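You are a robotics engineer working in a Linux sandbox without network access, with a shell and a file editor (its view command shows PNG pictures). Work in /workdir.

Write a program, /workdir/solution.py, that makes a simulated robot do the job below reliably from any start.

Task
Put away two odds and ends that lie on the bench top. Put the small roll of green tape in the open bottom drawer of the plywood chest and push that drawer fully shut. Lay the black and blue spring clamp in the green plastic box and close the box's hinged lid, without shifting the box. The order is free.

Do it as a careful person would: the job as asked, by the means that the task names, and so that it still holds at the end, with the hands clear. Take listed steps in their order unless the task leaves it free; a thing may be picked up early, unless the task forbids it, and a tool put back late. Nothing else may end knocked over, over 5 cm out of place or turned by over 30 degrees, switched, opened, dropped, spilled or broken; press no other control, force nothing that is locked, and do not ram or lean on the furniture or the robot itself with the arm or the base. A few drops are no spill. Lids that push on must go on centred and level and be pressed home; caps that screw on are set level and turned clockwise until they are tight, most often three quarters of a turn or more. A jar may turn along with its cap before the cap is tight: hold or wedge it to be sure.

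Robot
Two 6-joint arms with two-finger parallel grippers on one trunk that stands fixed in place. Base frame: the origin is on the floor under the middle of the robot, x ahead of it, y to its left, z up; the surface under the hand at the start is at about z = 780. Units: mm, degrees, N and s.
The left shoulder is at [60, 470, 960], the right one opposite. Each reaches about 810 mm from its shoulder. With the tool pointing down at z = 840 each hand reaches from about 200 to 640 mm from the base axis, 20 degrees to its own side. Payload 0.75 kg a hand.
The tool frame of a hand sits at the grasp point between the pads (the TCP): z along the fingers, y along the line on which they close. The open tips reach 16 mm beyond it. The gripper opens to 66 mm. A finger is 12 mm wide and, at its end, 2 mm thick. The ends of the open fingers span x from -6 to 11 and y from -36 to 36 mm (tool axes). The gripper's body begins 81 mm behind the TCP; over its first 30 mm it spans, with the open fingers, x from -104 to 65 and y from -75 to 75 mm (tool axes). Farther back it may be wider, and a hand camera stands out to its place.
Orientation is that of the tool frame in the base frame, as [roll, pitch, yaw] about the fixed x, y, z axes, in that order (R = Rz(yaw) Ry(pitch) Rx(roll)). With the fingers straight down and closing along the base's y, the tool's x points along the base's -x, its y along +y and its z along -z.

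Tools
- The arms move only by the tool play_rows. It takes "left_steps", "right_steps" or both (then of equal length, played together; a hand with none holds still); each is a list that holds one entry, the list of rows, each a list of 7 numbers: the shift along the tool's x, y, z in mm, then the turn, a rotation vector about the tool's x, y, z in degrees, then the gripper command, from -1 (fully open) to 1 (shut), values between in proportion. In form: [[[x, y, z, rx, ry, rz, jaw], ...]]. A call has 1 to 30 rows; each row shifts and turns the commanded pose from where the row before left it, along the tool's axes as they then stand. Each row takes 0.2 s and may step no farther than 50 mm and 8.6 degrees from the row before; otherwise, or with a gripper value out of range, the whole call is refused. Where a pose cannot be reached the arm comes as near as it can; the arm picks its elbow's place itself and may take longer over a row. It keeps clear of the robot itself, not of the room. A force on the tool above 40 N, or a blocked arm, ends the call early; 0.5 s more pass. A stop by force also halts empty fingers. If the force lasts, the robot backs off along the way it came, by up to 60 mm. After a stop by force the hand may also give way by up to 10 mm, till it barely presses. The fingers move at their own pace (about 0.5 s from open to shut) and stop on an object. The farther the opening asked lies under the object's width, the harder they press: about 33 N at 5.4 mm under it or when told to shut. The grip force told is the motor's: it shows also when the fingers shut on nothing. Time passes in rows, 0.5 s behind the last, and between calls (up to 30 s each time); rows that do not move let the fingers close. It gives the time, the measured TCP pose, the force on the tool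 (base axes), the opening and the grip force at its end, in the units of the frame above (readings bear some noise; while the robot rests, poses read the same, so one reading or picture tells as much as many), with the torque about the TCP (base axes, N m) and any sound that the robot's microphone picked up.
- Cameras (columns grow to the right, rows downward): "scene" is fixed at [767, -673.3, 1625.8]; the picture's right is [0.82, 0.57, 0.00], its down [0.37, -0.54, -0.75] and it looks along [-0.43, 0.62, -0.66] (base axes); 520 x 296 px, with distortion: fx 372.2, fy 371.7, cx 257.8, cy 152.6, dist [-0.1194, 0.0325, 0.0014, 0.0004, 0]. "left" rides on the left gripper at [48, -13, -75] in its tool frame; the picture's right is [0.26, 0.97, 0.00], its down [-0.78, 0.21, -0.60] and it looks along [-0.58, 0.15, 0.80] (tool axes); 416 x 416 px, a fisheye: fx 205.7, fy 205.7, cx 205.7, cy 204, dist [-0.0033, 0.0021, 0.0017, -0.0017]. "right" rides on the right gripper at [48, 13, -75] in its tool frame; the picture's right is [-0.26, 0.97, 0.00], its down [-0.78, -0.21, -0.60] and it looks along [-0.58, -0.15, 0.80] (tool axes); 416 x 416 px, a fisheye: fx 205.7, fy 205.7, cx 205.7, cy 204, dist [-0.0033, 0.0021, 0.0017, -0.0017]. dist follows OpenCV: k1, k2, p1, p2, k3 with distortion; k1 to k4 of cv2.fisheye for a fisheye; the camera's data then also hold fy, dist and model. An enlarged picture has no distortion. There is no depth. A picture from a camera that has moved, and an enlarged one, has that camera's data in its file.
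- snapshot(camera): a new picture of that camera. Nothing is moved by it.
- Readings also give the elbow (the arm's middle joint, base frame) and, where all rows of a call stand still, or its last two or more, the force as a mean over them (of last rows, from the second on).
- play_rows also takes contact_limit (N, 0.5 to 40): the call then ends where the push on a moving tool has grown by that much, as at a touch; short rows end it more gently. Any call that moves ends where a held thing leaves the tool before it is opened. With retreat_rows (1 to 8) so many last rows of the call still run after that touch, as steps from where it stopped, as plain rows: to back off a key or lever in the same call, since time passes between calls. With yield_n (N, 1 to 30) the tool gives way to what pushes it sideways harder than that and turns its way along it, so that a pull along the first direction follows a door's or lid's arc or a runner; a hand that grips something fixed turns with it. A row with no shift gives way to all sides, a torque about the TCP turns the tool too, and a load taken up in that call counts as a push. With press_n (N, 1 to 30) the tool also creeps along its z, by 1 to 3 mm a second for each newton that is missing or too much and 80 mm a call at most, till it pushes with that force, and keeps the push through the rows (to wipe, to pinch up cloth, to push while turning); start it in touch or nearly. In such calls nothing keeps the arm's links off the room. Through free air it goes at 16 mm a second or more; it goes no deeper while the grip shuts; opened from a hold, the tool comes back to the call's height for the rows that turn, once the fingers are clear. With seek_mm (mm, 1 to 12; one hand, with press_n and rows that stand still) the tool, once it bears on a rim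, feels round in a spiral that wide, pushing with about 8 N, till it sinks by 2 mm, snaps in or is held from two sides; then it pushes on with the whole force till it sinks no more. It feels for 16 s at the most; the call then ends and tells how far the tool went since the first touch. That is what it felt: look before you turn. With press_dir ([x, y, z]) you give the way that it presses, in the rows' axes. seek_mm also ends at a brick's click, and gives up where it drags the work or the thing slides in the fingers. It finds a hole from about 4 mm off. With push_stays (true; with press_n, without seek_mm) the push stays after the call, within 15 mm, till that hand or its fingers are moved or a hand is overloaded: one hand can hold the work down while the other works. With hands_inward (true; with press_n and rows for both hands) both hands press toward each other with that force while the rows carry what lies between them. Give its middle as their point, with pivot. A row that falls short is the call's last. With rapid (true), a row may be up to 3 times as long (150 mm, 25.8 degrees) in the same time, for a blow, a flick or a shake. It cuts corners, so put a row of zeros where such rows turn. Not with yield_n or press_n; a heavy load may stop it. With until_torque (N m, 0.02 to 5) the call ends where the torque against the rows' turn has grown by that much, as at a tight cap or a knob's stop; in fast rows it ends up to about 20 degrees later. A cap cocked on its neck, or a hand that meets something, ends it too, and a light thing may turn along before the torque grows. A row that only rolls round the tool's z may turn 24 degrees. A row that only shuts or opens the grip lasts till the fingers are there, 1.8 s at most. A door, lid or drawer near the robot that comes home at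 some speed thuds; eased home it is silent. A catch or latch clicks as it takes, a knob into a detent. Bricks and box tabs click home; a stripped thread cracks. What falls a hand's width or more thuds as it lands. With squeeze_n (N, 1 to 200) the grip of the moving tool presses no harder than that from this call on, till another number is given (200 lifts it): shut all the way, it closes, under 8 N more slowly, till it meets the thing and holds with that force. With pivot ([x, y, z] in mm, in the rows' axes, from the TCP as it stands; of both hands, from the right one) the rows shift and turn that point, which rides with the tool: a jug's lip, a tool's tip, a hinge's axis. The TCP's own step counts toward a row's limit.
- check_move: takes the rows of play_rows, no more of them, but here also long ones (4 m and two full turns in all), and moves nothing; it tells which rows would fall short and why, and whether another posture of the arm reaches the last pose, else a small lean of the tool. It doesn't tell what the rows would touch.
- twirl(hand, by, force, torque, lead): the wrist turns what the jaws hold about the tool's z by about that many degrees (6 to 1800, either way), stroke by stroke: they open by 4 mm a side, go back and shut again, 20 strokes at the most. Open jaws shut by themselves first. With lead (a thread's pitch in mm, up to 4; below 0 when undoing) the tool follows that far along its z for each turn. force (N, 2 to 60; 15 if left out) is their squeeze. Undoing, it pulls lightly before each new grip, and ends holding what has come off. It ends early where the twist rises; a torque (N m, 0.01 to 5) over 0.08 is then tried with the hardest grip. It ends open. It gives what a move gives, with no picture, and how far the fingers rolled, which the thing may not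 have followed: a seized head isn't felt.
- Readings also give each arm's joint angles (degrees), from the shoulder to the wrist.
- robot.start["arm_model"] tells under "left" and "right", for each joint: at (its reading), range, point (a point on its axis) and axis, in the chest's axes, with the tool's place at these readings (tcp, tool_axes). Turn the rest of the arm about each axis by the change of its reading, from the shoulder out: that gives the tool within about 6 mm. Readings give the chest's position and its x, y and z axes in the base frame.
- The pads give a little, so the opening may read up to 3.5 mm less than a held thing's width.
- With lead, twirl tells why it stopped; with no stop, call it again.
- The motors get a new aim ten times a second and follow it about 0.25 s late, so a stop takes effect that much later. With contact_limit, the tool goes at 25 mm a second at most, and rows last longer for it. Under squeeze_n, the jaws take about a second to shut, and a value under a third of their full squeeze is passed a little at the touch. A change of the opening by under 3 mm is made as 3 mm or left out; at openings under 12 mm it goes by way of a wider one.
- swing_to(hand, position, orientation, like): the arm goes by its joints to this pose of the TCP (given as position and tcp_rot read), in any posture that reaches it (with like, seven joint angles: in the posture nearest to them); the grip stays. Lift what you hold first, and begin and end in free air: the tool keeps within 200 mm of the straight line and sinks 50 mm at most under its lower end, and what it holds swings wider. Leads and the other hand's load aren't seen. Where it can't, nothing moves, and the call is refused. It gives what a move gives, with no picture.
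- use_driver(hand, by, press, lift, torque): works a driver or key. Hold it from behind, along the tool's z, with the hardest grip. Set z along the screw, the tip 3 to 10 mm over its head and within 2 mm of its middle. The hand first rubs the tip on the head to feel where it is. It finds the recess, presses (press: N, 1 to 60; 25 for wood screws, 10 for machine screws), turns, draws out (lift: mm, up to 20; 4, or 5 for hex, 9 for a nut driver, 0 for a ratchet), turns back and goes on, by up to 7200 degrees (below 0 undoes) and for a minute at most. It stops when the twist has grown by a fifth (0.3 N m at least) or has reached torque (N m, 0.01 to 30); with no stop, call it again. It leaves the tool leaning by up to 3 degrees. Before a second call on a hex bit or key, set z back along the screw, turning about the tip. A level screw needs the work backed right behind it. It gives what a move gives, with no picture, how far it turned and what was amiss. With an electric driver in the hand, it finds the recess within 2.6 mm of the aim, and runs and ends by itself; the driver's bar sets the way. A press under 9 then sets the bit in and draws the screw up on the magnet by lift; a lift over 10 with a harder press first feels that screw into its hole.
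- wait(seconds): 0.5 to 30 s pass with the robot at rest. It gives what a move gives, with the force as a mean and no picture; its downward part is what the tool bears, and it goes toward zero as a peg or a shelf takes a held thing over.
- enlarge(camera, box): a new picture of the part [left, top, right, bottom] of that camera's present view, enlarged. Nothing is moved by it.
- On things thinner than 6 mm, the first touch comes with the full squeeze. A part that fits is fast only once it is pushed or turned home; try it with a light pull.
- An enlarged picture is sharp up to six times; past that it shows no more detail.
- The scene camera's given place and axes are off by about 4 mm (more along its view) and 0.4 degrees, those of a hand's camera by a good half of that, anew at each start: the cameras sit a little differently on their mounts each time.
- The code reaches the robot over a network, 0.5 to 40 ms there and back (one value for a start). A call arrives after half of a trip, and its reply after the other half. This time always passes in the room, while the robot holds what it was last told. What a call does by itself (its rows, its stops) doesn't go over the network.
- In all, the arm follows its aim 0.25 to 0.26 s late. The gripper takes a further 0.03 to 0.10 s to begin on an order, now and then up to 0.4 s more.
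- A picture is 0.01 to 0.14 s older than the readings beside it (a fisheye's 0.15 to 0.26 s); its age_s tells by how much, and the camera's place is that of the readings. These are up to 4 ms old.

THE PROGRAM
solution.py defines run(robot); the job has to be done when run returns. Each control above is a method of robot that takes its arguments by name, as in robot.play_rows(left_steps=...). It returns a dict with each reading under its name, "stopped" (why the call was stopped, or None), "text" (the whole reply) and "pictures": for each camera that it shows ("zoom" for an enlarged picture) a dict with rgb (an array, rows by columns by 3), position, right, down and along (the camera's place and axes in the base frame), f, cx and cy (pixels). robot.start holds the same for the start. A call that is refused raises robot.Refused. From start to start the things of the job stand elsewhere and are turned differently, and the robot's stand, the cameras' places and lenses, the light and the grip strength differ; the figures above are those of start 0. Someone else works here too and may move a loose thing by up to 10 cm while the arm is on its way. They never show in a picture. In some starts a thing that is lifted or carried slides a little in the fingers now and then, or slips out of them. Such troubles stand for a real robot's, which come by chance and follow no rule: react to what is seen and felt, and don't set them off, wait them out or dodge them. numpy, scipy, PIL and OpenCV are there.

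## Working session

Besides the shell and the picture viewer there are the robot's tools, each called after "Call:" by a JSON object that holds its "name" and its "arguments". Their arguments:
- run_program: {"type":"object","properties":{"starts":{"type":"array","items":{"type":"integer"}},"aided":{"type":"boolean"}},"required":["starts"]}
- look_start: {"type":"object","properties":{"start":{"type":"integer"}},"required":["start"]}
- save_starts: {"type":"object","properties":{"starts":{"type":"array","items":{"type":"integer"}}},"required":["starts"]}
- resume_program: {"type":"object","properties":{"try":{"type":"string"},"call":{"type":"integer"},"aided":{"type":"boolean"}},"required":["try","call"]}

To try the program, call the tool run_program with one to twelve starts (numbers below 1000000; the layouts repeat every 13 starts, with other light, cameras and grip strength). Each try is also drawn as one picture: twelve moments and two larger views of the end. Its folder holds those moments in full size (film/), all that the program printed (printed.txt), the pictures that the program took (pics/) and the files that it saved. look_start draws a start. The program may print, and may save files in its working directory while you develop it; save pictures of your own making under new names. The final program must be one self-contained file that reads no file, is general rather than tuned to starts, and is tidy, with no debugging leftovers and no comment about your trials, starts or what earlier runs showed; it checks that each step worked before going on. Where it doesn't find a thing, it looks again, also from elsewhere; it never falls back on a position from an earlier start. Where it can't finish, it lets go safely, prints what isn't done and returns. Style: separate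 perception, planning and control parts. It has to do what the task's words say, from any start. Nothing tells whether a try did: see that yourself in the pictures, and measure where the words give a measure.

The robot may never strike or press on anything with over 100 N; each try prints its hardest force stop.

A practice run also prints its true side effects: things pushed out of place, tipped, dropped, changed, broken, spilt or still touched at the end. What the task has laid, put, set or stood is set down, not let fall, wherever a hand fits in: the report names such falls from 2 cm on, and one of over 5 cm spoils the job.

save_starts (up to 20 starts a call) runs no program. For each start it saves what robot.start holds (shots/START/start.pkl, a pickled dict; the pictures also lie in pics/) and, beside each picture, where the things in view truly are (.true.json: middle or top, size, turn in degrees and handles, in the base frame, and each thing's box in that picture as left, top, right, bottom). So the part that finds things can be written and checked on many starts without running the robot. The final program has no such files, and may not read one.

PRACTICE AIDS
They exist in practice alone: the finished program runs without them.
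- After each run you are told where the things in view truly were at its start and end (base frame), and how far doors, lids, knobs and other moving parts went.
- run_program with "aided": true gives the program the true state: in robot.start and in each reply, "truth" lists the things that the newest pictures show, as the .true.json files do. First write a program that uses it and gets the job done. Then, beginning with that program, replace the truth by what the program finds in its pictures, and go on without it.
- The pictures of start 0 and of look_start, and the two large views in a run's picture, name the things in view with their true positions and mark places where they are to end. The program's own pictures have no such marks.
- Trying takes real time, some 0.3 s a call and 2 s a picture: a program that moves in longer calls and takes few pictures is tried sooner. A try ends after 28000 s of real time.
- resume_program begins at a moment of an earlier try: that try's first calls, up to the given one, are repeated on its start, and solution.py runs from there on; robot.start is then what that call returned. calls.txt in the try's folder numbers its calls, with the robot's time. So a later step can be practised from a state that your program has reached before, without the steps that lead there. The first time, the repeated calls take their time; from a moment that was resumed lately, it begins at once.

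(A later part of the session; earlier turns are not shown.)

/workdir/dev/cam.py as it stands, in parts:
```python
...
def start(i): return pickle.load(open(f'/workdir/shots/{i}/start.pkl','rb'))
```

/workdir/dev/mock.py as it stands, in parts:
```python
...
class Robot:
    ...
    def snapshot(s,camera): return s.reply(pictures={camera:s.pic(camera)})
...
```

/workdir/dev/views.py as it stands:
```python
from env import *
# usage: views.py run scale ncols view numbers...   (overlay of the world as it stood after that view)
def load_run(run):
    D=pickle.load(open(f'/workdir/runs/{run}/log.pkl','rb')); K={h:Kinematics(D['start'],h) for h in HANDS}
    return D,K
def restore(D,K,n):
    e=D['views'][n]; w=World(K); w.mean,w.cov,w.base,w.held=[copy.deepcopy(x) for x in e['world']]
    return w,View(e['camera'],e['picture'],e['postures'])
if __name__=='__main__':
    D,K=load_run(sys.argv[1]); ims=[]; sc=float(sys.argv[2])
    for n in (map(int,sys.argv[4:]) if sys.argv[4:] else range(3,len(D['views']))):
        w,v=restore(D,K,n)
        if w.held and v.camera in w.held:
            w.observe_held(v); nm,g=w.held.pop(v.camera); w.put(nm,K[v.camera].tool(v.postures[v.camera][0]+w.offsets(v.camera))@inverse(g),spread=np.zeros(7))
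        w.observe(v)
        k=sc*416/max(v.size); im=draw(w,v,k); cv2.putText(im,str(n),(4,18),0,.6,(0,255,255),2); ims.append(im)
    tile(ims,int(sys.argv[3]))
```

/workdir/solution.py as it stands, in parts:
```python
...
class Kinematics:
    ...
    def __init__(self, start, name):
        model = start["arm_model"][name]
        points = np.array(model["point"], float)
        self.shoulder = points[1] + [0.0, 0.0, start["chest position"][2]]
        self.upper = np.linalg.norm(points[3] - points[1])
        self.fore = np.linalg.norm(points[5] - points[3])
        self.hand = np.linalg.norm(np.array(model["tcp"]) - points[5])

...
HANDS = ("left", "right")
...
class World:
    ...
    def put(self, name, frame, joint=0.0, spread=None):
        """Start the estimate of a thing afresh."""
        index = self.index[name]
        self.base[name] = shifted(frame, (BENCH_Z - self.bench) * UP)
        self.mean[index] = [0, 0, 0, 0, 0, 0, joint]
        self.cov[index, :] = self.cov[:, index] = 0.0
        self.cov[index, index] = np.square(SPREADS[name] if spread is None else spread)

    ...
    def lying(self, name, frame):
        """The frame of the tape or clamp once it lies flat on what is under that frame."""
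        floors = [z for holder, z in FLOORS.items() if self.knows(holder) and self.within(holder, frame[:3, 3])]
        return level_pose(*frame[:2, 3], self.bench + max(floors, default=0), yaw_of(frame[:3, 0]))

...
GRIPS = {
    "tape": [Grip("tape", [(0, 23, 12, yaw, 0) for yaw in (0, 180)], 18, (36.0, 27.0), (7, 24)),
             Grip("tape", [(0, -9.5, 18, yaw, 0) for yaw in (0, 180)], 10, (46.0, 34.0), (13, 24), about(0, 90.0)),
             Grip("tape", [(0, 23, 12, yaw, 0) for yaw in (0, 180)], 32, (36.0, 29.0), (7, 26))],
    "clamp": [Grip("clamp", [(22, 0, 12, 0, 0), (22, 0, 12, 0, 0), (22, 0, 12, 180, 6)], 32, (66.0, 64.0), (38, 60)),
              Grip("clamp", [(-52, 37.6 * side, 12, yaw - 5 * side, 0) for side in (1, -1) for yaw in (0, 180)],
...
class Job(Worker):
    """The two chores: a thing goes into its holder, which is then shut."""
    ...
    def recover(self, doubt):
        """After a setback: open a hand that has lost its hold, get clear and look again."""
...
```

Call:
{"name": "run_program", "arguments": {"starts": [39,40,41,42,43,44,45,46,47,48,49,50]}}

```text
start 39: the program ran to its end; ended at 168 s after 67 calls; force stops 0; side effects: none; picture: runs/015_start39/film.png
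truly, at the start (base frame, mm): spare insulating tape middle [330.0, 228.0, 789.0], turned -68.0 degrees; odds and ends drawer middle [659.0, 100.0, 874.0], slid to 260.0 (shut 0.0, open 285.0); spring clamp middle [354.0, 88.0, 792.0], turned -168.0 degrees; green box top [382.0, -88.0, 784.0], turned -119.0 degrees; plastic box lid middle [479.0, -143.0, 890.0], turned to 105.0 degrees (shut 0.0, open 105.0); lid middle [535.0, -575.0, 990.0], turned -70.0 degrees; water bottle middle [535.0, -575.0, 886.0], turned -70.0 degrees; cut-off axle rod middle [505.0, -400.0, 786.0], turned -87.0 degrees; plastic box middle [382.0, -88.0, 801.0], turned -119.0 degrees
truly, at the end (base frame, mm): odds and ends drawer middle [919.0, 100.0, 874.0], slid to -0.0 (shut 0.0, open 285.0); spring clamp middle [399.0, -101.0, 796.0], turned -119.0 degrees; plastic box lid middle [380.0, -87.0, 847.0], turned to -0.0 degrees (shut 0.0, open 105.0); lid middle [535.0, -575.0, 990.0], turned -70.0 degrees; water bottle middle [535.0, -575.0, 886.0], turned -70.0 degrees; cut-off axle rod middle [505.0, -400.0, 786.0], turned -87.0 degrees; cut-off bolt middle [549.0, -398.0, 785.0], turned -70.0 degrees; drill stand middle [575.0, 400.0, 800.0], turned -90.0 degrees
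truly, parts that move: odds and ends drawer slides from 0 (shut) to 285 (open) mm: 260 at the start, -0 to 260 on the way, -0 at the end; plastic box lid turns from 0 (shut) to 105 (open) degrees: 105 at the start, -0 to 105 on the way, -0 at the end; drill drawer slides from 0 (shut) to 285 (open) mm: -0 at the start, -0 to -0 on the way, -0 at the end; hand tool drawer slides from 0 (shut) to 285 (open) mm: 0 at the start, 0 to 0 on the way, 0 at the end; caliper slider slides from 0 (shut) to 140 (open) mm: 0 at the start, 0 to 0 on the way, 0 at the end; left eye shield turns from 0 (shut) to 95 (open) degrees: -0 at the start, -0 to -0 on the way, -0 at the end; left tool rest slides from 0 (shut) to 14 (open) mm: 0 at the start, 0 to 0 on the way, 0 at the end; left tool rest knob turns from 0 (shut) to 90 (open) degrees: 0 at the start, 0 to 0 on the way, 0 at the end

start 40: the program ran to its end; ended at 173 s after 66 calls; force stops 0; side effects: none; picture: runs/015_start40/film.png
truly, at the start (base frame, mm): spare insulating tape middle [314.0, 324.0, 789.0], turned 63.0 degrees; odds and ends drawer middle [659.0, 100.0, 874.0], slid to 260.0 (shut 0.0, open 285.0); spring clamp middle [287.0, 152.0, 792.0], turned 83.0 degrees; green box top [370.0, -125.0, 784.0], turned 68.0 degrees; plastic box lid middle [266.0, -83.0, 890.0], turned to 105.0 degrees (shut 0.0, open 105.0); plastic box middle [370.0, -125.0, 801.0], turned 68.0 degrees
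truly, at the end (base frame, mm): odds and ends drawer middle [919.0, 100.0, 874.0], slid to -0.0 (shut 0.0, open 285.0); spring clamp middle [352.0, -117.0, 796.0], turned 68.0 degrees; green box top [370.0, -125.0, 784.0], turned 68.0 degrees; plastic box lid middle [372.0, -126.0, 847.0], turned to -0.0 degrees (shut 0.0, open 105.0); water bottle middle [535.0, -575.0, 886.0], turned -70.0 degrees; cut-off axle rod middle [505.0, -400.0, 786.0], turned -87.0 degrees; cut-off bolt middle [549.0, -398.0, 785.0], turned -70.0 degrees; drill stand middle [575.0, 400.0, 800.0], turned -90.0 degrees
truly, parts that move: odds and ends drawer slides from 0 (shut) to 285 (open) mm: 260 at the start, -0 to 260 on the way, -0 at the end; plastic box lid turns from 0 (shut) to 105 (open) degrees: 105 at the start, -0 to 105 on the way, -0 at the end; drill drawer slides from 0 (shut) to 285 (open) mm: 0 at the start, 0 to 0 on the way, 0 at the end; caliper slider slides from 0 (shut) to 140 (open) mm: 0 at the start, 0 to 0 on the way, 0 at the end; hand tool drawer slides from 0 (shut) to 285 (open) mm: 0 at the start, 0 to 0 on the way, 0 at the end; left eye shield turns from 0 (shut) to 95 (open) degrees: -0 at the start, -0 to -0 on the way, -0 at the end; left tool rest slides from 0 (shut) to 14 (open) mm: 0 at the start, 0 to 0 on the way, 0 at the end

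start 41: the program ran to its end; ended at 162 s after 64 calls; force stops 0; side effects: none; picture: runs/015_start41/film.png
truly, at the start (base frame, mm): spare insulating tape middle [372.0, 418.0, 789.0], turned -25.0 degrees; odds and ends drawer top [702.0, 200.0, 806.0], turned -90.0 degrees; odds and ends drawer middle [709.0, 200.0, 874.0], slid to 260.0 (shut 0.0, open 285.0); spring clamp middle [383.0, 277.0, 792.0], turned -147.0 degrees; green box top [386.0, 74.0, 784.0], turned -149.0 degrees; plastic box lid middle [444.0, -22.0, 890.0], turned to 105.0 degrees (shut 0.0, open 105.0); lid middle [585.0, -475.0, 990.0], turned -70.0 degrees; water bottle middle [585.0, -475.0, 886.0], turned -70.0 degrees; plastic box middle [386.0, 74.0, 801.0], turned -149.0 degrees
truly, at the end (base frame, mm): odds and ends drawer middle [969.0, 200.0, 874.0], slid to -0.0 (shut 0.0, open 285.0); green box top [386.0, 74.0, 784.0], turned -149.0 degrees; plastic box lid middle [385.0, 76.0, 847.0], turned to -0.0 degrees (shut 0.0, open 105.0); lid middle [585.0, -475.0, 990.0], turned -70.0 degrees; water bottle middle [585.0, -475.0, 886.0], turned -70.0 degrees; 5 mm twist drill bit middle [625.0, 530.0, 833.0], turned -145.0 degrees
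truly, parts that move: odds and ends drawer slides from 0 (shut) to 285 (open) mm: 260 at the start, -0 to 260 on the way, -0 at the end; plastic box lid turns from 0 (shut) to 105 (open) degrees: 105 at the start, 0 to 105 on the way, -0 at the end; drill drawer slides from 0 (shut) to 285 (open) mm: 0 at the start, 0 to 0 on the way, 0 at the end; caliper slider slides from 0 (shut) to 140 (open) mm: 0 at the start, 0 to 0 on the way, 0 at the end; hand tool drawer slides from 0 (shut) to 285 (open) mm: 0 at the start, 0 to 0 on the way, 0 at the end; left eye shield turns from 0 (shut) to 95 (open) degrees: -0 at the start, -0 to -0 on the way, -0 at the end; left tool rest slides from 0 (shut) to 14 (open) mm: 0 at the start, 0 to 0 on the way, 0 at the end

start 42: the program ran to its end; ended at 350 s after 124 calls; force stops 0; side effects: none; picture: runs/015_start42/film.png
truly, at the start (base frame, mm): spare insulating tape middle [340.0, 180.0, 789.0], turned -90.0 degrees; odds and ends drawer top [652.0, -150.0, 806.0], turned -90.0 degrees; odds and ends drawer middle [659.0, -150.0, 874.0], slid to 260.0 (shut 0.0, open 285.0); spring clamp middle [453.0, 67.0, 792.0], turned -40.0 degrees; green box top [322.0, -224.0, 784.0], turned -118.0 degrees; plastic box lid middle [411.0, -271.0, 896.0], turned to 95.4 degrees (shut 0.0, open 105.0); plastic box middle [322.0, -224.0, 801.0], turned -118.0 degrees; work glove middle [381.0, 466.0, 782.0], its own corners (two of the hem, then the upper outer ends) [[278.0, 529.0, 781.0], [265.0, 413.0, 781.0], [493.0, 435.0, 782.0], [493.0, 508.0, 782.0]], the middle of its top edge [493.0, 453.0, 782.0], 100% lying open; vice jaw middle [235.0, 750.0, 850.0], slid to 0.0 (shut 0.0, open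 80.0)
truly, at the end (base frame, mm): odds and ends drawer middle [919.0, -150.0, 874.0], slid to -0.0 (shut 0.0, open 285.0); spring clamp middle [341.0, -233.0, 796.0], turned -118.0 degrees; green box top [323.0, -223.0, 784.0], turned -118.0 degrees; plastic box lid middle [321.0, -222.0, 847.0], turned to -0.0 degrees (shut 0.0, open 105.0); work glove middle [381.0, 466.0, 782.0], its own corners (two of the hem, then the upper outer ends) [[278.0, 529.0, 781.0], [265.0, 413.0, 781.0], [493.0, 435.0, 782.0], [493.0, 508.0, 782.0]], the middle of its top edge [493.0, 453.0, 782.0], 100% lying open; vice jaw middle [235.0, 750.0, 850.0], slid to 0.0 (shut 0.0, open 80.0); plastic box middle [323.0, -223.0, 802.0], turned -118.0 degrees; used 6.5 mm twist drill bit middle [572.0, -450.0, 787.0], turned -88.0 degrees; cut-off axle rod middle [505.0, -650.0, 786.0], turned -87.0 degrees
truly, parts that move: odds and ends drawer slides from 0 (shut) to 285 (open) mm: 260 at the start, -0 to 260 on the way, -0 at the end; plastic box lid turns from 0 (shut) to 105 (open) degrees: 95.4 at the start, -0 to 105 on the way, -0 at the end; vice jaw slides from 0 (shut) to 80 (open) mm: 0 at the start, 0 to 0 on the way, 0 at the end; drill drawer slides from 0 (shut) to 285 (open) mm: 0 at the start, 0 to 0 on the way, 0 at the end; left eye shield turns from 0 (shut) to 95 (open) degrees: -0 at the start, -0 to -0 on the way, -0 at the end; caliper slider slides from 0 (shut) to 140 (open) mm: 0 at the start, 0 to 0 on the way, 0 at the end; parts scale tare button slides from 0 (shut) to 2 (open) mm: -0 at the start, -0 to -0 on the way, -0 at the end; hand tool drawer slides from 0 (shut) to 285 (open) mm: 0 at the start, 0 to 0 on the way, 0 at the end
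["the chest isn't where it was", 'the clamp has been moved', 'the left arm was stopped (stopped in row 6 (left hand): the ', "the clamp isn't in the hand"]

start 43: the program ran to its end; ended at 175 s after 64 calls; force stops 0; side effects: none; picture: runs/015_start43/film.png
truly, at the start (base frame, mm): spare insulating tape middle [299.0, 347.0, 789.0], turned -110.0 degrees; odds and ends drawer top [652.0, 150.0, 806.0], turned -90.0 degrees; odds and ends drawer middle [659.0, 150.0, 874.0], slid to 260.0 (shut 0.0, open 285.0); spring clamp middle [398.0, 206.0, 792.0], turned 76.0 degrees; green box top [373.0, -91.0, 784.0], turned 153.0 degrees; plastic box lid middle [323.0, -191.0, 890.0], turned to 105.0 degrees (shut 0.0, open 105.0); plastic box middle [373.0, -91.0, 801.0], turned 153.0 degrees
truly, at the end (base frame, mm): odds and ends drawer middle [919.0, 150.0, 874.0], slid to -0.0 (shut 0.0, open 285.0); spring clamp middle [358.0, -110.0, 796.0], turned 153.0 degrees; green box top [373.0, -92.0, 784.0], turned 153.0 degrees; plastic box lid middle [374.0, -89.0, 847.0], turned to -0.0 degrees (shut 0.0, open 105.0); lid middle [535.0, -525.0, 990.0], turned -70.0 degrees; water bottle middle [535.0, -525.0, 886.0], turned -70.0 degrees; cut-off axle rod middle [505.0, -350.0, 786.0], turned -87.0 degrees; drill stand middle [575.0, 450.0, 800.0], turned -90.0 degrees
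truly, parts that move: odds and ends drawer slides from 0 (shut) to 285 (open) mm: 260 at the start, -0 to 260 on the way, -0 at the end; plastic box lid turns from 0 (shut) to 105 (open) degrees: 105 at the start, -0 to 105 on the way, -0 at the end; drill drawer slides from 0 (shut) to 285 (open) mm: 0 at the start, 0 to 0 on the way, 0 at the end; caliper slider slides from 0 (shut) to 140 (open) mm: 0 at the start, 0 to 0 on the way, 0 at the end; hand tool drawer slides from 0 (shut) to 285 (open) mm: 0 at the start, 0 to 0 on the way, 0 at the end

start 44: the program ran to its end; ended at 162 s after 64 calls; force stops 0; side effects: none; picture: runs/015_start44/film.png
truly, at the start (base frame, mm): spare insulating tape middle [379.0, 235.0, 789.0], turned -111.0 degrees; odds and ends drawer top [652.0, 200.0, 806.0], turned -90.0 degrees; odds and ends drawer middle [659.0, 200.0, 874.0], slid to 260.0 (shut 0.0, open 285.0); spring clamp middle [365.0, 84.0, 792.0], turned 78.0 degrees; green box top [313.0, -182.0, 784.0], turned -119.0 degrees; plastic box lid middle [411.0, -236.0, 890.0], turned to 105.0 degrees (shut 0.0, open 105.0); lid middle [535.0, -475.0, 990.0], turned -70.0 degrees; water bottle middle [535.0, -475.0, 886.0], turned -70.0 degrees
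truly, at the end (base frame, mm): odds and ends drawer middle [919.0, 200.0, 874.0], slid to -0.0 (shut 0.0, open 285.0); green box top [313.0, -182.0, 784.0], turned -119.0 degrees; plastic box lid middle [311.0, -181.0, 847.0], turned to -0.0 degrees (shut 0.0, open 105.0); lid middle [535.0, -475.0, 990.0], turned -70.0 degrees; water bottle middle [535.0, -475.0, 886.0], turned -70.0 degrees; drill stand middle [575.0, 500.0, 800.0], turned -90.0 degrees; cut-off axle rod middle [505.0, -300.0, 786.0], turned -87.0 degrees
truly, parts that move: odds and ends drawer slides from 0 (shut) to 285 (open) mm: 260 at the start, -0 to 260 on the way, -0 at the end; plastic box lid turns from 0 (shut) to 105 (open) degrees: 105 at the start, -0 to 105 on the way, -0 at the end; drill drawer slides from 0 (shut) to 285 (open) mm: -0 at the start, -0 to -0 on the way, -0 at the end; hand tool drawer slides from 0 (shut) to 285 (open) mm: 0 at the start, 0 to 0 on the way, 0 at the end; left eye shield turns from 0 (shut) to 95 (open) degrees: -0 at the start, -0 to -0 on the way, -0 at the end

start 45: the program ran to its end; ended at 208 s after 69 calls; force stops 0; side effects: none; picture: runs/015_start45/film.png
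truly, at the start (base frame, mm): spare insulating tape middle [390.0, 301.0, 789.0], turned 155.0 degrees; odds and ends drawer top [652.0, 100.0, 806.0], turned -90.0 degrees; odds and ends drawer middle [659.0, 100.0, 874.0], slid to 260.0 (shut 0.0, open 285.0); spring clamp middle [336.0, 145.0, 792.0], turned 26.0 degrees; green box top [374.0, -87.0, 784.0], turned -153.0 degrees; plastic box lid middle [424.0, -187.0, 890.0], turned to 105.0 degrees (shut 0.0, open 105.0); lid middle [535.0, -575.0, 990.0], turned -70.0 degrees; water bottle middle [535.0, -575.0, 886.0], turned -70.0 degrees; cut-off axle rod middle [505.0, -400.0, 786.0], turned -87.0 degrees; plastic box middle [374.0, -87.0, 801.0], turned -153.0 degrees
truly, at the end (base frame, mm): odds and ends drawer middle [919.0, 100.0, 874.0], slid to -0.0 (shut 0.0, open 285.0); spring clamp middle [361.0, -63.0, 796.0], turned 28.0 degrees; green box top [374.0, -87.0, 784.0], turned -153.0 degrees; plastic box lid middle [373.0, -85.0, 847.0], turned to -0.0 degrees (shut 0.0, open 105.0); lid middle [535.0, -575.0, 990.0], turned -70.0 degrees; water bottle middle [535.0, -575.0, 886.0], turned -70.0 degrees; cut-off axle rod middle [505.0, -400.0, 786.0], turned -87.0 degrees; drill stand middle [575.0, 400.0, 800.0], turned -90.0 degrees; cut-off bolt middle [549.0, -398.0, 785.0], turned -70.0 degrees
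truly, parts that move: odds and ends drawer slides from 0 (shut) to 285 (open) mm: 260 at the start, -0 to 260 on the way, -0 at the end; plastic box lid turns from 0 (shut) to 105 (open) degrees: 105 at the start, -0 to 105 on the way, -0 at the end; drill drawer slides from 0 (shut) to 285 (open) mm: 0 at the start, 0 to 0 on the way, 0 at the end; hand tool drawer slides from 0 (shut) to 285 (open) mm: 0 at the start, 0 to 0 on the way, 0 at the end; caliper slider slides from 0 (shut) to 140 (open) mm: 0 at the start, 0 to 0 on the way, 0 at the end; left eye shield turns from 0 (shut) to 95 (open) degrees: -0 at the start, -0 to -0 on the way, -0 at the end; left tool rest slides from 0 (shut) to 14 (open) mm: 0 at the start, 0 to 0 on the way, 0 at the end; left tool rest knob turns from 0 (shut) to 90 (open) degrees: 0 at the start, 0 to 0 on the way, 0 at the end
['the clamp has been moved']

start 46: the program ran to its end; ended at 189 s after 67 calls; force stops 0; side effects: none; picture: runs/015_start46/film.png
truly, at the start (base frame, mm): spare insulating tape middle [297.0, 166.0, 789.0], turned 138.0 degrees; odds and ends drawer top [652.0, 150.0, 806.0], turned -90.0 degrees; odds and ends drawer middle [659.0, 150.0, 874.0], slid to 260.0 (shut 0.0, open 285.0); spring clamp middle [373.0, 42.0, 792.0], turned -27.0 degrees; green box top [295.0, -172.0, 784.0], turned -77.0 degrees; plastic box lid middle [404.0, -147.0, 890.0], turned to 105.0 degrees (shut 0.0, open 105.0); plastic box middle [295.0, -172.0, 801.0], turned -77.0 degrees
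truly, at the end (base frame, mm): odds and ends drawer middle [919.0, 150.0, 874.0], slid to -0.0 (shut 0.0, open 285.0); spring clamp middle [275.0, -183.0, 796.0], turned 103.0 degrees; green box top [295.0, -172.0, 784.0], turned -77.0 degrees; plastic box lid middle [292.0, -173.0, 847.0], turned to -0.0 degrees (shut 0.0, open 105.0); lid middle [535.0, -525.0, 990.0], turned -70.0 degrees; water bottle middle [535.0, -525.0, 886.0], turned -70.0 degrees; cut-off axle rod middle [505.0, -350.0, 786.0], turned -87.0 degrees; drill stand middle [575.0, 450.0, 800.0], turned -90.0 degrees
truly, parts that move: odds and ends drawer slides from 0 (shut) to 285 (open) mm: 260 at the start, -0 to 260 on the way, -0 at the end; plastic box lid turns from 0 (shut) to 105 (open) degrees: 105 at the start, -0 to 105 on the way, -0 at the end; drill drawer slides from 0 (shut) to 285 (open) mm: 0 at the start, 0 to 0 on the way, 0 at the end; hand tool drawer slides from 0 (shut) to 285 (open) mm: 0 at the start, 0 to 0 on the way, 0 at the end; left eye shield turns from 0 (shut) to 95 (open) degrees: -0 at the start, -0 to -0 on the way, -0 at the end; left tool rest slides from 0 (shut) to 14 (open) mm: 0 at the start, 0 to 0 on the way, 0 at the end

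start 47: the program ran to its end; ended at 189 s after 72 calls; force stops 0; side effects: none; picture: runs/015_start47/film.png
truly, at the start (base frame, mm): spare insulating tape middle [322.0, 95.0, 789.0], turned -87.0 degrees; odds and ends drawer top [652.0, 100.0, 806.0], turned -90.0 degrees; odds and ends drawer middle [659.0, 100.0, 874.0], slid to 260.0 (shut 0.0, open 285.0); spring clamp middle [278.0, -84.0, 793.0], turned -67.0 degrees; green box top [360.0, -373.0, 784.0], turned -49.0 degrees; plastic box lid middle [444.0, -299.0, 890.0], turned to 105.0 degrees (shut 0.0, open 105.0); plastic box middle [360.0, -373.0, 801.0], turned -49.0 degrees; 4 mm twist drill bit middle [575.0, 460.0, 827.0], turned 90.0 degrees
truly, at the end (base frame, mm): odds and ends drawer middle [919.0, 100.0, 874.0], slid to -0.0 (shut 0.0, open 285.0); plastic box lid middle [359.0, -374.0, 847.0], turned to -0.0 degrees (shut 0.0, open 105.0); lid middle [535.0, -575.0, 990.0], turned -70.0 degrees; water bottle middle [535.0, -575.0, 886.0], turned -70.0 degrees; plastic box middle [361.0, -372.0, 801.0], turned -49.0 degrees; cut-off axle rod middle [505.0, -400.0, 786.0], turned -87.0 degrees; cut-off bolt middle [549.0, -398.0, 785.0], turned -70.0 degrees
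truly, parts that move: odds and ends drawer slides from 0 (shut) to 285 (open) mm: 260 at the start, -0 to 260 on the way, -0 at the end; plastic box lid turns from 0 (shut) to 105 (open) degrees: 105 at the start, -0 to 105 on the way, -0 at the end; left eye shield turns from 0 (shut) to 95 (open) degrees: -0 at the start, -0 to -0 on the way, -0 at the end; left tool rest slides from 0 (shut) to 14 (open) mm: 0 at the start, 0 to 0 on the way, 0 at the end; drill drawer slides from 0 (shut) to 285 (open) mm: 0 at the start, 0 to 0 on the way, 0 at the end; hand tool drawer slides from 0 (shut) to 285 (open) mm: 0 at the start, 0 to 0 on the way, 0 at the end; caliper slider slides from 0 (shut) to 140 (open) mm: 0 at the start, 0 to 0 on the way, 0 at the end
["the chest isn't where it was"]

start 48: the program ran to its end; ended at 177 s after 66 calls; force stops 0; side effects: none; picture: runs/015_start48/film.png
truly, at the start (base frame, mm): spare insulating tape middle [450.0, 294.0, 789.0], turned 97.0 degrees; odds and ends drawer middle [659.0, 100.0, 874.0], slid to 260.0 (shut 0.0, open 285.0); spring clamp middle [342.0, 304.0, 792.0], turned 90.0 degrees; green box top [375.0, -5.0, 784.0], turned 134.0 degrees; plastic box lid middle [294.0, -82.0, 890.0], turned to 105.0 degrees (shut 0.0, open 105.0); lid middle [535.0, -575.0, 990.0], turned -70.0 degrees; water bottle middle [535.0, -575.0, 886.0], turned -70.0 degrees; cut-off axle rod middle [505.0, -400.0, 786.0], turned -87.0 degrees
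truly, at the end (base frame, mm): odds and ends drawer middle [919.0, 100.0, 874.0], slid to -0.0 (shut 0.0, open 285.0); plastic box lid middle [376.0, -3.0, 847.0], turned to -0.0 degrees (shut 0.0, open 105.0); lid middle [535.0, -575.0, 990.0], turned -70.0 degrees; water bottle middle [535.0, -575.0, 886.0], turned -70.0 degrees; 5 mm twist drill bit middle [575.0, 430.0, 833.0], turned -145.0 degrees; cut-off axle rod middle [505.0, -400.0, 786.0], turned -87.0 degrees; drill stand middle [575.0, 400.0, 800.0], turned -90.0 degrees; cut-off bolt middle [549.0, -398.0, 785.0], turned -70.0 degrees
truly, parts that move: odds and ends drawer slides from 0 (shut) to 285 (open) mm: 260 at the start, -0 to 260 on the way, -0 at the end; plastic box lid turns from 0 (shut) to 105 (open) degrees: 105 at the start, -0 to 105 on the way, -0 at the end; drill drawer slides from 0 (shut) to 285 (open) mm: 0 at the start, 0 to 0 on the way, 0 at the end; caliper slider slides from 0 (shut) to 140 (open) mm: 0 at the start, 0 to 0 on the way, 0 at the end; parts scale tare button slides from 0 (shut) to 2 (open) mm: -0 at the start, -0 to -0 on the way, -0 at the end; hand tool drawer slides from 0 (shut) to 285 (open) mm: 0 at the start, 0 to 0 on the way, 0 at the end
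['the tape has been moved']

start 49: the program ran to its end; ended at 154 s after 60 calls; force stops 0; side effects: none; picture: runs/015_start49/film.png
truly, at the start (base frame, mm): spare insulating tape middle [288.0, 370.0, 789.0], turned 167.0 degrees; odds and ends drawer middle [659.0, 150.0, 874.0], slid to 260.0 (shut 0.0, open 285.0); spring clamp middle [427.0, 259.0, 792.0], turned -69.0 degrees; green box top [410.0, -7.0, 784.0], turned 97.0 degrees; plastic box lid middle [299.0, -20.0, 890.0], turned to 105.0 degrees (shut 0.0, open 105.0); lid middle [535.0, -525.0, 990.0], turned -70.0 degrees; water bottle middle [535.0, -525.0, 886.0], turned -70.0 degrees; cut-off axle rod middle [505.0, -350.0, 786.0], turned -87.0 degrees; plastic box middle [410.0, -7.0, 801.0], turned 97.0 degrees
truly, at the end (base frame, mm): odds and ends drawer middle [919.0, 150.0, 874.0], slid to -0.0 (shut 0.0, open 285.0); plastic box lid middle [412.0, -6.0, 847.0], turned to -0.0 degrees (shut 0.0, open 105.0); lid middle [535.0, -525.0, 990.0], turned -70.0 degrees; water bottle middle [535.0, -525.0, 886.0], turned -70.0 degrees; drill stand middle [575.0, 450.0, 800.0], turned -90.0 degrees; cut-off axle rod middle [505.0, -350.0, 786.0], turned -87.0 degrees
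truly, parts that move: odds and ends drawer slides from 0 (shut) to 285 (open) mm: 260 at the start, -0 to 260 on the way, -0 at the end; plastic box lid turns from 0 (shut) to 105 (open) degrees: 105 at the start, 0 to 105 on the way, -0 at the end; drill drawer slides from 0 (shut) to 285 (open) mm: 0 at the start, 0 to 0 on the way, 0 at the end; hand tool drawer slides from 0 (shut) to 285 (open) mm: 0 at the start, 0 to 0 on the way, 0 at the end; caliper slider slides from 0 (shut) to 140 (open) mm: 0 at the start, 0 to 0 on the way, 0 at the end

start 50: the program ran to its end; ended at 242 s after 89 calls; force stops 0; side effects: none; picture: runs/015_start50/film.png
truly, at the start (base frame, mm): spare insulating tape middle [329.0, 359.0, 789.0], turned -161.0 degrees; odds and ends drawer middle [659.0, 150.0, 874.0], slid to 260.0 (shut 0.0, open 285.0); spring clamp middle [315.0, 183.0, 792.0], turned 134.0 degrees; green box top [379.0, -132.0, 784.0], turned -28.0 degrees; plastic box lid middle [431.0, -33.0, 890.0], turned to 105.0 degrees (shut 0.0, open 105.0); plastic box middle [379.0, -132.0, 801.0], turned -28.0 degrees
truly, at the end (base frame, mm): odds and ends drawer middle [919.0, 150.0, 874.0], slid to -0.0 (shut 0.0, open 285.0); plastic box lid middle [378.0, -135.0, 847.0], turned to -0.0 degrees (shut 0.0, open 105.0); lid middle [535.0, -525.0, 990.0], turned -70.0 degrees; water bottle middle [535.0, -525.0, 886.0], turned -70.0 degrees; cut-off axle rod middle [505.0, -350.0, 786.0], turned -87.0 degrees; drill stand middle [575.0, 450.0, 800.0], turned -90.0 degrees
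truly, parts that move: odds and ends drawer slides from 0 (shut) to 285 (open) mm: 260 at the start, -0 to 260 on the way, -0 at the end; plastic box lid turns from 0 (shut) to 105 (open) degrees: 105 at the start, -0 to 105 on the way, -0 at the end; drill drawer slides from 0 (shut) to 285 (open) mm: 0 at the start, 0 to 0 on the way, 0 at the end; hand tool drawer slides from 0 (shut) to 285 (open) mm: 0 at the start, 0 to 0 on the way, 0 at the end; caliper slider slides from 0 (shut) to 140 (open) mm: 0 at the start, 0 to 0 on the way, 0 at the end; parts scale tare button slides from 0 (shut) to 2 (open) mm: -0 at the start, -0 to -0 on the way, -0 at the end
['the left arm was stopped (stopped in row 9 (left hand): the ', "the clamp isn't in the hand", 'the left arm was stopped (stopped in row 6 (left hand): the ', "the clamp isn't in the hand", 'the clamp has been moved', 'the clamp has been moved']
```

```bash
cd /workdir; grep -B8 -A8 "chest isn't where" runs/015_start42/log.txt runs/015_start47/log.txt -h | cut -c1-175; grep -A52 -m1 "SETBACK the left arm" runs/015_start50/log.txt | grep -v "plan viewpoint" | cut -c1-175
```

```text
[29 92s] SET_DOWN
[30 92s]  held v12 True [ 1.8 -0.5  0.1] [-0.1 -0.1  0. ]
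[30 92s]  plan transfer right margin 16 merit 8 at [ 627. -123.  836.] tilt 29 ('InDrawer', 0, ()) 
[30 92s]  route vias 1 lack 0
[32 103s]   r to [ 645. -145. 1040.] miss [-0.4 -1.1 -0.1] F [21. 15.  3.] w13.7 d555 
[33 103s]  held v13 True [ 0.1 -0.2  0.2] [-0.1 -0.1  0. ]
[33 103s]  obs v13 right {'ch': 0.0}  bo(315,-225,782,-118d,j96.3) cl(443,46,782,-40d) ch(747,-155,782,-1d,j258.8)
[33 103s]  find v13+0 chest False  bo(315,-225,782,-118d,j96.3) cl(443,46,782,-40d) ch(747,-155,782,-1d,j258.8)
[33 103s] SETBACK the chest isn't where it was
[33 103s] RECOVER chest
[33 103s] WITHDRAW left
[33 103s] WITHDRAW right
[33 103s] LOCATE chest
[33 103s]  plan viewpoint right margin 77 merit 22 at [ 392. -217. 1161.] tilt 27  
[34 108s]   r to [ 392. -217. 1161.] miss [-1.4 -0.4 -0.9] F [15.  9.  9.] w13.7 d500 
[35 108s]  obs v14 right {'ch': 0.73, 'bo': 0.86, 'cl': 0.76}  bo(315,-223,782,-118d,j96.2) cl(442,45,782,-40d) ch(748,-155,782,-1d,j258.9)
[35 108s] SET_DOWN
--
[10 29s] SET_DOWN
[11 29s]  held v6 True [2.1 1.1 0.6] [-0.3  0.9 -0. ]
[11 29s]  plan transfer left margin 9 merit -6 at [635. 104. 843.] tilt 33 ('InDrawer', 0, ()) 
[11 29s]  route vias 1 lack 0
[13 39s]   l to [ 635.  102. 1038.] miss [ 0.8 -0.2 -3.6] F [-20.  13.  -5.] w13.5 d560 
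[14 39s]  held v7 True [0.2 0.4 0. ] [ 0.  -0.3 -0. ]
[14 39s]  obs v7 left {'ch': 0.0}  ch(758,100,780,0d,j261.3) bo(368,-376,780,-48d,j105.6) cl(263,-101,780,-67d)
[14 39s]  find v7+0 chest False  ch(758,100,780,0d,j261.3) bo(368,-376,780,-48d,j105.6) cl(263,-101,780,-67d)
[14 39s] SETBACK the chest isn't where it was
[14 39s] RECOVER chest
[14 39s] WITHDRAW left
[14 39s] WITHDRAW right
[14 39s] LOCATE chest
[14 39s]  plan viewpoint left margin 86 merit 23 at [ 417.  188. 1123.] tilt 28  
[15 43s]   l to [ 417.  188. 1123.] miss [-3.7 -0.6  0.5] F [14. -9.  6.] w13.5 d498 
[16 43s]  obs v8 left {'ch': 0.9, 'bo': 0.94}  ch(758,102,780,0d,j261.2) bo(366,-375,780,-48d,j105.3) cl(262,-99,780,-67d)
[16 43s] SET_DOWN
[35 100s] SETBACK the left arm was stopped (stopped in row 9 (left hand): the held thing left the tool; the commanded 
[35 100s]   l to [302. 220. 858.] miss [ 0.4 -2.3  3. ] F [-0. -3.  0.] w0.0 d290 
[35 100s] RECOVER
[35 100s] SETBACK the clamp isn't in the hand
[36 101s]   opening 64.0 -> 63.8
[36 101s] WITHDRAW left
[36 101s] WITHDRAW right
[36 101s] LOCATE clamp
[37 104s]   l to [360. 202. 983.] miss [ 0.5 -1.2  0.7] F [-15.   9.  -6.] w63.8 d453 
[38 104s]  obs v12 left {'ch': 1.0, 'bo': 0.88, 'cl': 0.89}  ch(748,150,778,0d,j0.6) bo(377,-136,778,-28d,j105.9) cl(310,213,778,135d)
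[38 104s]  plan transfer left margin 5 merit -33 at [ 335. -120.  810.] tilt 24 ('InBox', 0, ()) 
[38 104s] TAKE
[39 114s]   l to [292. 231. 858.] miss [-1.   1.2  1. ] F [ 10. -10.  -2.] w63.8 d281 
[40 114s]  obs v13 left {'ch': 1.0, 'bo': 0.76, 'cl': 0.81}  ch(748,150,777,0d,j0.5) bo(376,-138,777,-28d,j106.0) cl(311,212,777,135d)
[41 116s]   l to [293. 231. 829.] miss [ 0.7  1.2 -1.3] F [ 2. -4.  8.] w63.8 d273 
[42 116s]  obs v14 left {'ch': 1.0, 'bo': 0.89, 'cl': 0.8}  ch(748,150,777,0d,j0.5) bo(376,-139,777,-28d,j106.2) cl(310,212,777,135d)
[43 118s]   l to [293. 230. 803.] miss [-0.2 -0.3  0.4] F [ 3. -3.  7.] w63.8 d269 
[44 120s]   opening 0.0 -> 53.1
[45 122s]   !! stopped in row 6 (left hand): the held thing left the tool; the commanded pose is now the measured one []
[45 122s] SETBACK the left arm was stopped (stopped in row 6 (left hand): the held thing left the tool; the commanded 
[45 122s]   l to [293. 230. 858.] miss [ 2.1 -2.2 16.5] F [ 0. -3.  0.] w0.0 d275 
[45 122s] RECOVER
[45 122s] SETBACK the clamp isn't in the hand
[46 123s]   opening 64.0 -> 63.8
[46 123s] WITHDRAW left
[46 123s] WITHDRAW right
[46 123s] LOCATE clamp
[47 127s]   l to [303. 175. 982.] miss [-0.1  0.2  0.2] F [-8. 13. -6.] w63.8 d435 
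[48 127s]  obs v15 left {'ch': 1.0, 'bo': 0.87, 'cl': 0.92}  ch(747,151,777,0d,j0.2) bo(375,-138,777,-28d,j106.2) cl(302,213,777,140d)
[48 127s]  plan transfer left margin 5 merit -28 at [ 339. -120.  811.] tilt 32 ('InBox', 0, ()) 
[48 127s] TAKE
[49 138s]   l to [278. 231. 859.] miss [ 1.6 -0.   1.7] F [  6. -12.  -3.] w63.8 d228 
[50 138s]  obs v16 left {'ch': 0.99, 'bo': 0.77, 'cl': 0.0}  ch(747,151,777,0d,j0.3) bo(375,-138,777,-28d,j106.1) cl(302,212,777,140d)
[50 138s]  find v16+0 clamp True  ch(747,151,777,0d,j0.3) bo(375,-138,777,-28d,j106.1) cl(313,148,777,-163d)
[50 138s] SETBACK the clamp has been moved
[50 138s] RECOVER
[50 138s] WITHDRAW left
[50 138s] WITHDRAW right
[50 138s]  plan transfer left margin 8 merit -13 at [ 335. -114.  808.] tilt 32 ('InBox', 0, ()) 
[50 138s]  plan transfer right margin 11 merit -11 at [ 343. -122.  818.] tilt 26 ('InBox', 0, ()) 
[50 138s] TAKE
[51 145s]   l to [287. 139. 858.] miss [-1.  -0.9 -2. ] F [-3. 15.  0.] w63.8 d398 
[52 145s]  obs v17 left {'ch': 0.97, 'cl': 0.0}  ch(747,151,777,0d,j0.4) bo(375,-137,777,-28d,j106.1) cl(314,148,777,-163d)
[52 145s]  find v17+0 clamp True  ch(747,151,777,0d,j0.4) bo(375,-137,777,-28d,j106.1) cl(321,121,777,-151d)
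[52 145s] SETBACK the clamp has been moved
[52 145s] RECOVER
[52 145s] WITHDRAW left
[52 145s] WITHDRAW right
[52 145s]  plan transfer left margin 8 merit -10 at [ 333. -118.  811.] tilt 31 ('InBox', 0, ()) 
```

View /workdir/runs/015_start50/film.png

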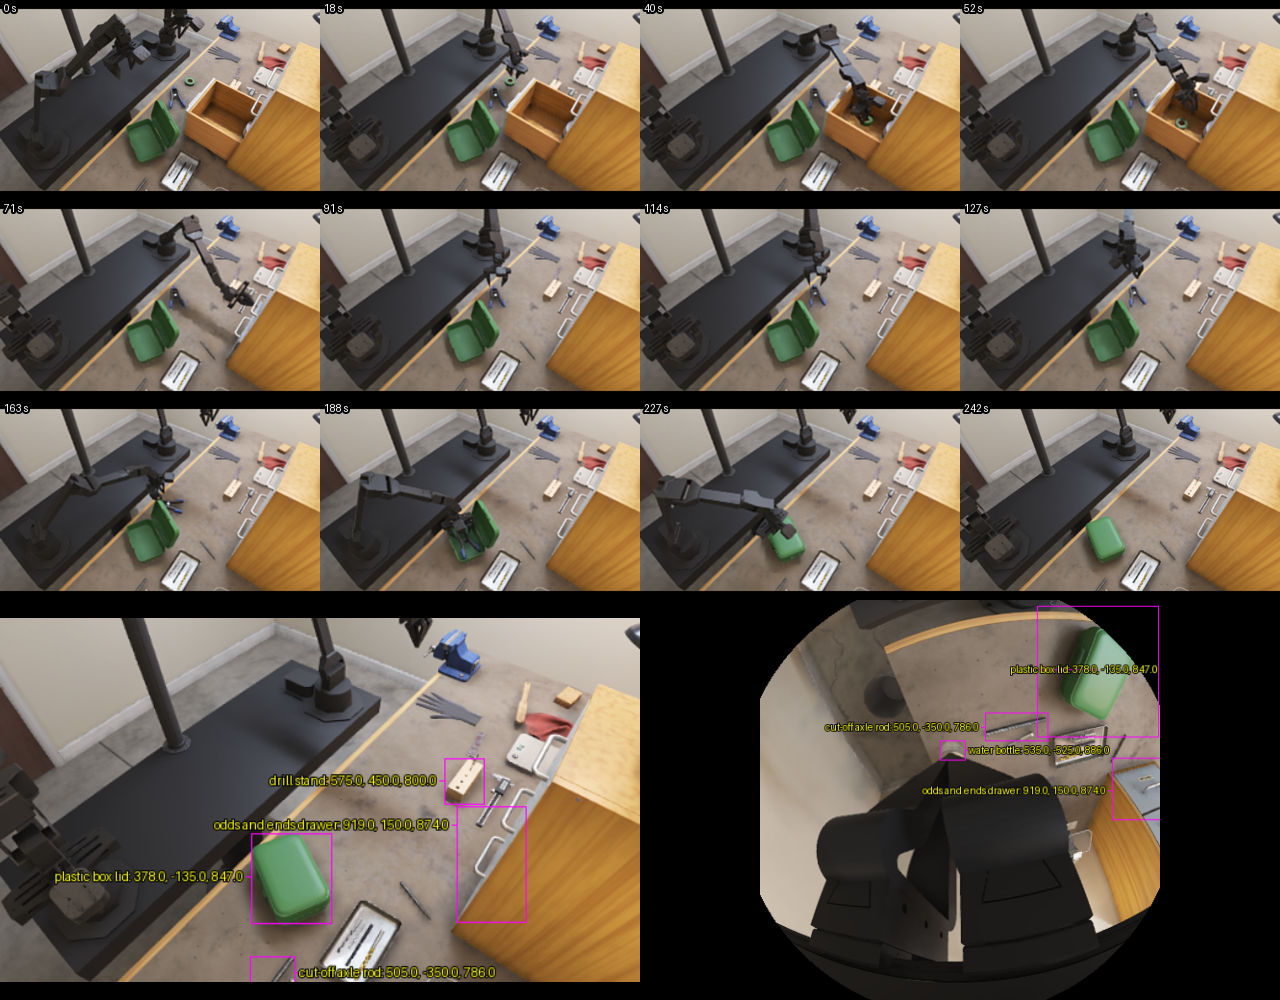

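```bash
cd /workdir && for r in runs/01[02345]_*; do awk -v R=${r#runs/} '/TAKE/{ph="take"} /SET_DOWN/{ph="set"} /plan transfer/{pl=$0} /opening 0.0/{w=$NF} /held v.* True/{ if (0) print } /!! .*left the tool/{f=1} f&&/ [lr] to /{sub(/^\[[0-9]+ /,"",$0); print R, ph, "w=" w, $0; f=0}' $r/log.txt; done | sed -E 's/ +/ /g' | cut -c1-140; echo; for r in runs/01[345]_*; do grep -h "held v" $r/log.txt | awk -v R=${r#runs/} '{s=$0; sub(/.*(True|False)/,"",s); gsub(/[][]/," ",s); n=split(s,a," "); m=0; for(i=1;i<=n;i++){v=a[i]<0?-a[i]:a[i]; if(v>m)m=v}; if(m>4.5 || $0~/False/) print R,$0}'; done | cut -c1-120
```

```text
010_start10 set w=53.0 98s] l to [410. 30. 896.] miss [ 1.2 -95.6 -10. ] F [ 4. -2. 2.] w0.0 d493 
010_start11 take w=52.8 104s] l to [297. 218. 860.] miss [ 1.2 -0.7 2.2] F [-1. -2. 1.] w0.0 d287 
010_start6 take w=13.4 27s] l to [400. 284. 857.] miss [ 1. -2.7 1.7] F [1. 1. 1.] w0.0 d367 
012_start4 take w=53.0 97s] l to [430. 234. 857.] miss [ 0.9 -0.1 2.3] F [-6. 3. -1.] w0.0 d434 
015_start42 take w=54.0 228s] l to [478. 113. 861.] miss [1.4 0.3 7.5] F [-1. -0. 1.] w0.0 d509 
015_start50 take w=53.1 100s] l to [302. 220. 858.] miss [ 0.4 -2.3 3. ] F [-0. -3. 0.] w0.0 d290 
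015_start50 take w=53.1 122s] l to [293. 230. 858.] miss [ 2.1 -2.2 16.5] F [ 0. -3. 0.] w0.0 d275 

013_start16 [21 80s]  held v9 True [-2.4 -0.5 -0.9] [-2.4  9.3 -0. ]
013_start18 [54 144s]  held v22 True [-3.  -1.   0.6] [-2.4 -5.1  0.3]
014_start28 [10 23s]  held v6 True [ 6.3 -0.6  0.1] [-0.3  1.  -0. ]
015_start48 [15 32s]  held v8 True [5.5 0.1 0.5] [-0.   0.5  0. ]
```

```bash
cd /workdir && grep -n -B9 -A6 -m1 "left the tool" runs/010_start10/log.txt | cut -c1-170; grep -n "left the tool" runs/010_start10/calls.txt | cut -c1-200; sed -n 30,40p runs/010_start10/calls.txt | cut -c1-160; cat dev/build.sh
```

```text
51-[28 85s]   l to [416. 224. 825.] miss [ 0.1  1.  -5.2] F [ 3. -2.  6.] w65.9 d444 
52-[29 87s]   l to [416. 224. 825.] miss [-0.2 -0.6  0.8] F [ 3. -4.  6.] w65.9 d442 
53-[30 89s]   l to [416. 224. 799.] miss [-0.3 -0.2 -0.6] F [ 3. -2.  7.] w65.9 d440 
54-[31 90s]   opening 0.0 -> 53.0
55-[32 92s]   l to [416. 224. 854.] miss [ 4.1 -1.9  8.2] F [ -2.   1. -11.] w53.0 d445 
56-[32 92s] SET_DOWN left
57-[33 92s]  held v9 True [ 0.9 -0.5  1.9] [ 0.4  0.4 -0.2]
58-[33 92s]  plan transfer left margin 13 merit 11 at [401.  23. 807.] tilt 4 InBox 
59-[33 92s]  route vias 1 lack 0
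60:[34 98s]   !! stopped in row 18 (left hand): the held thing left the tool; the commanded pose is now the measured one []
61-[34 98s] SETBACK the left arm was stopped (stopped in row 18 (left hand): the held thing left the tool; the commanded
62-[34 98s]   l to [410.  30. 896.] miss [  1.2 -95.6 -10. ] F [ 4. -2.  2.] w0.0 d493 
63-[34 98s] RECOVER
64-[34 98s] SETBACK the clamp isn't in the hand
65-[35 99s]   opening 64.0 -> 64.0
66-[35 99s] WITHDRAW left
30 88.7 s play_rows
31 90.1 s play_rows
32 92.1 s play_rows
33 92.1 s snapshot
34 97.7 s play_rows
35 98.8 s play_rows
36 100.7 s play_rows
37 100.8 s snapshot
38 101.4 s snapshot
39 117.2 s play_rows
40 117.3 s snapshot
#!/bin/sh
cd /workdir; cat src/*.py > solution.py
[ "$1" = dev ] && cat dev/z_dev.py >> solution.py
python -c "import ast;ast.parse(open('/workdir/solution.py').read())" && wc -l solution.py
```

```bash
cd /workdir/dev && cat > mkresume.py <<'EOF'
# usage: mkresume.py RUN VIEW HAND THING : dev build that takes over after a slip in an earlier try
from views import *
import os
D,K=load_run(sys.argv[1]); e=D['views'][int(sys.argv[2])]; mean,cov,base,held=e['world']
static={k:D['start'][k] for k in('arm_model','chest position')}
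os.system('sh /workdir/dev/build.sh dev')
open('/workdir/solution.py','a').write(f'''

_STATIC = {json.dumps(static,default=lambda a:np.asarray(a).tolist())}
_MEAN = {mean.round(4).tolist()}
_COV = {cov.tolist()}
_BASE = { {k:v.tolist() for k,v in base.items()} }
class _Proxy:
    def __init__(s, robot):
        s._r = robot; s.start = dict(_STATIC, **robot.start)
        s.start["pictures"] = {{c: robot.snapshot(camera=c)["pictures"][c] for c in ("scene", *HANDS)}}
    def __getattr__(s, k): return getattr(s._r, k)
def _survey(job):
    w = job.world; w.mean, w.cov, w.base = np.array(_MEAN), np.array(_COV), {{k: np.array(v) for k, v in _BASE.items()}}
    hand, name = "{sys.argv[3]}", "{sys.argv[4]}"
    if name == "clamp": job.done = {{"tape", "chest"}}
    job.arms[hand].opening = 0.0; job.grip = GRIPS[name][0]; w.put(name, w.lying(name, job.arms[hand].tool))
    try: job.recover(name)
    except Setback: pass
Job.survey = _survey
_run2 = run
def run(robot): _run2(_Proxy(robot))
''')
EOF
python mkresume.py 010_start10 9 left clamp
```

```text
2137 solution.py
```

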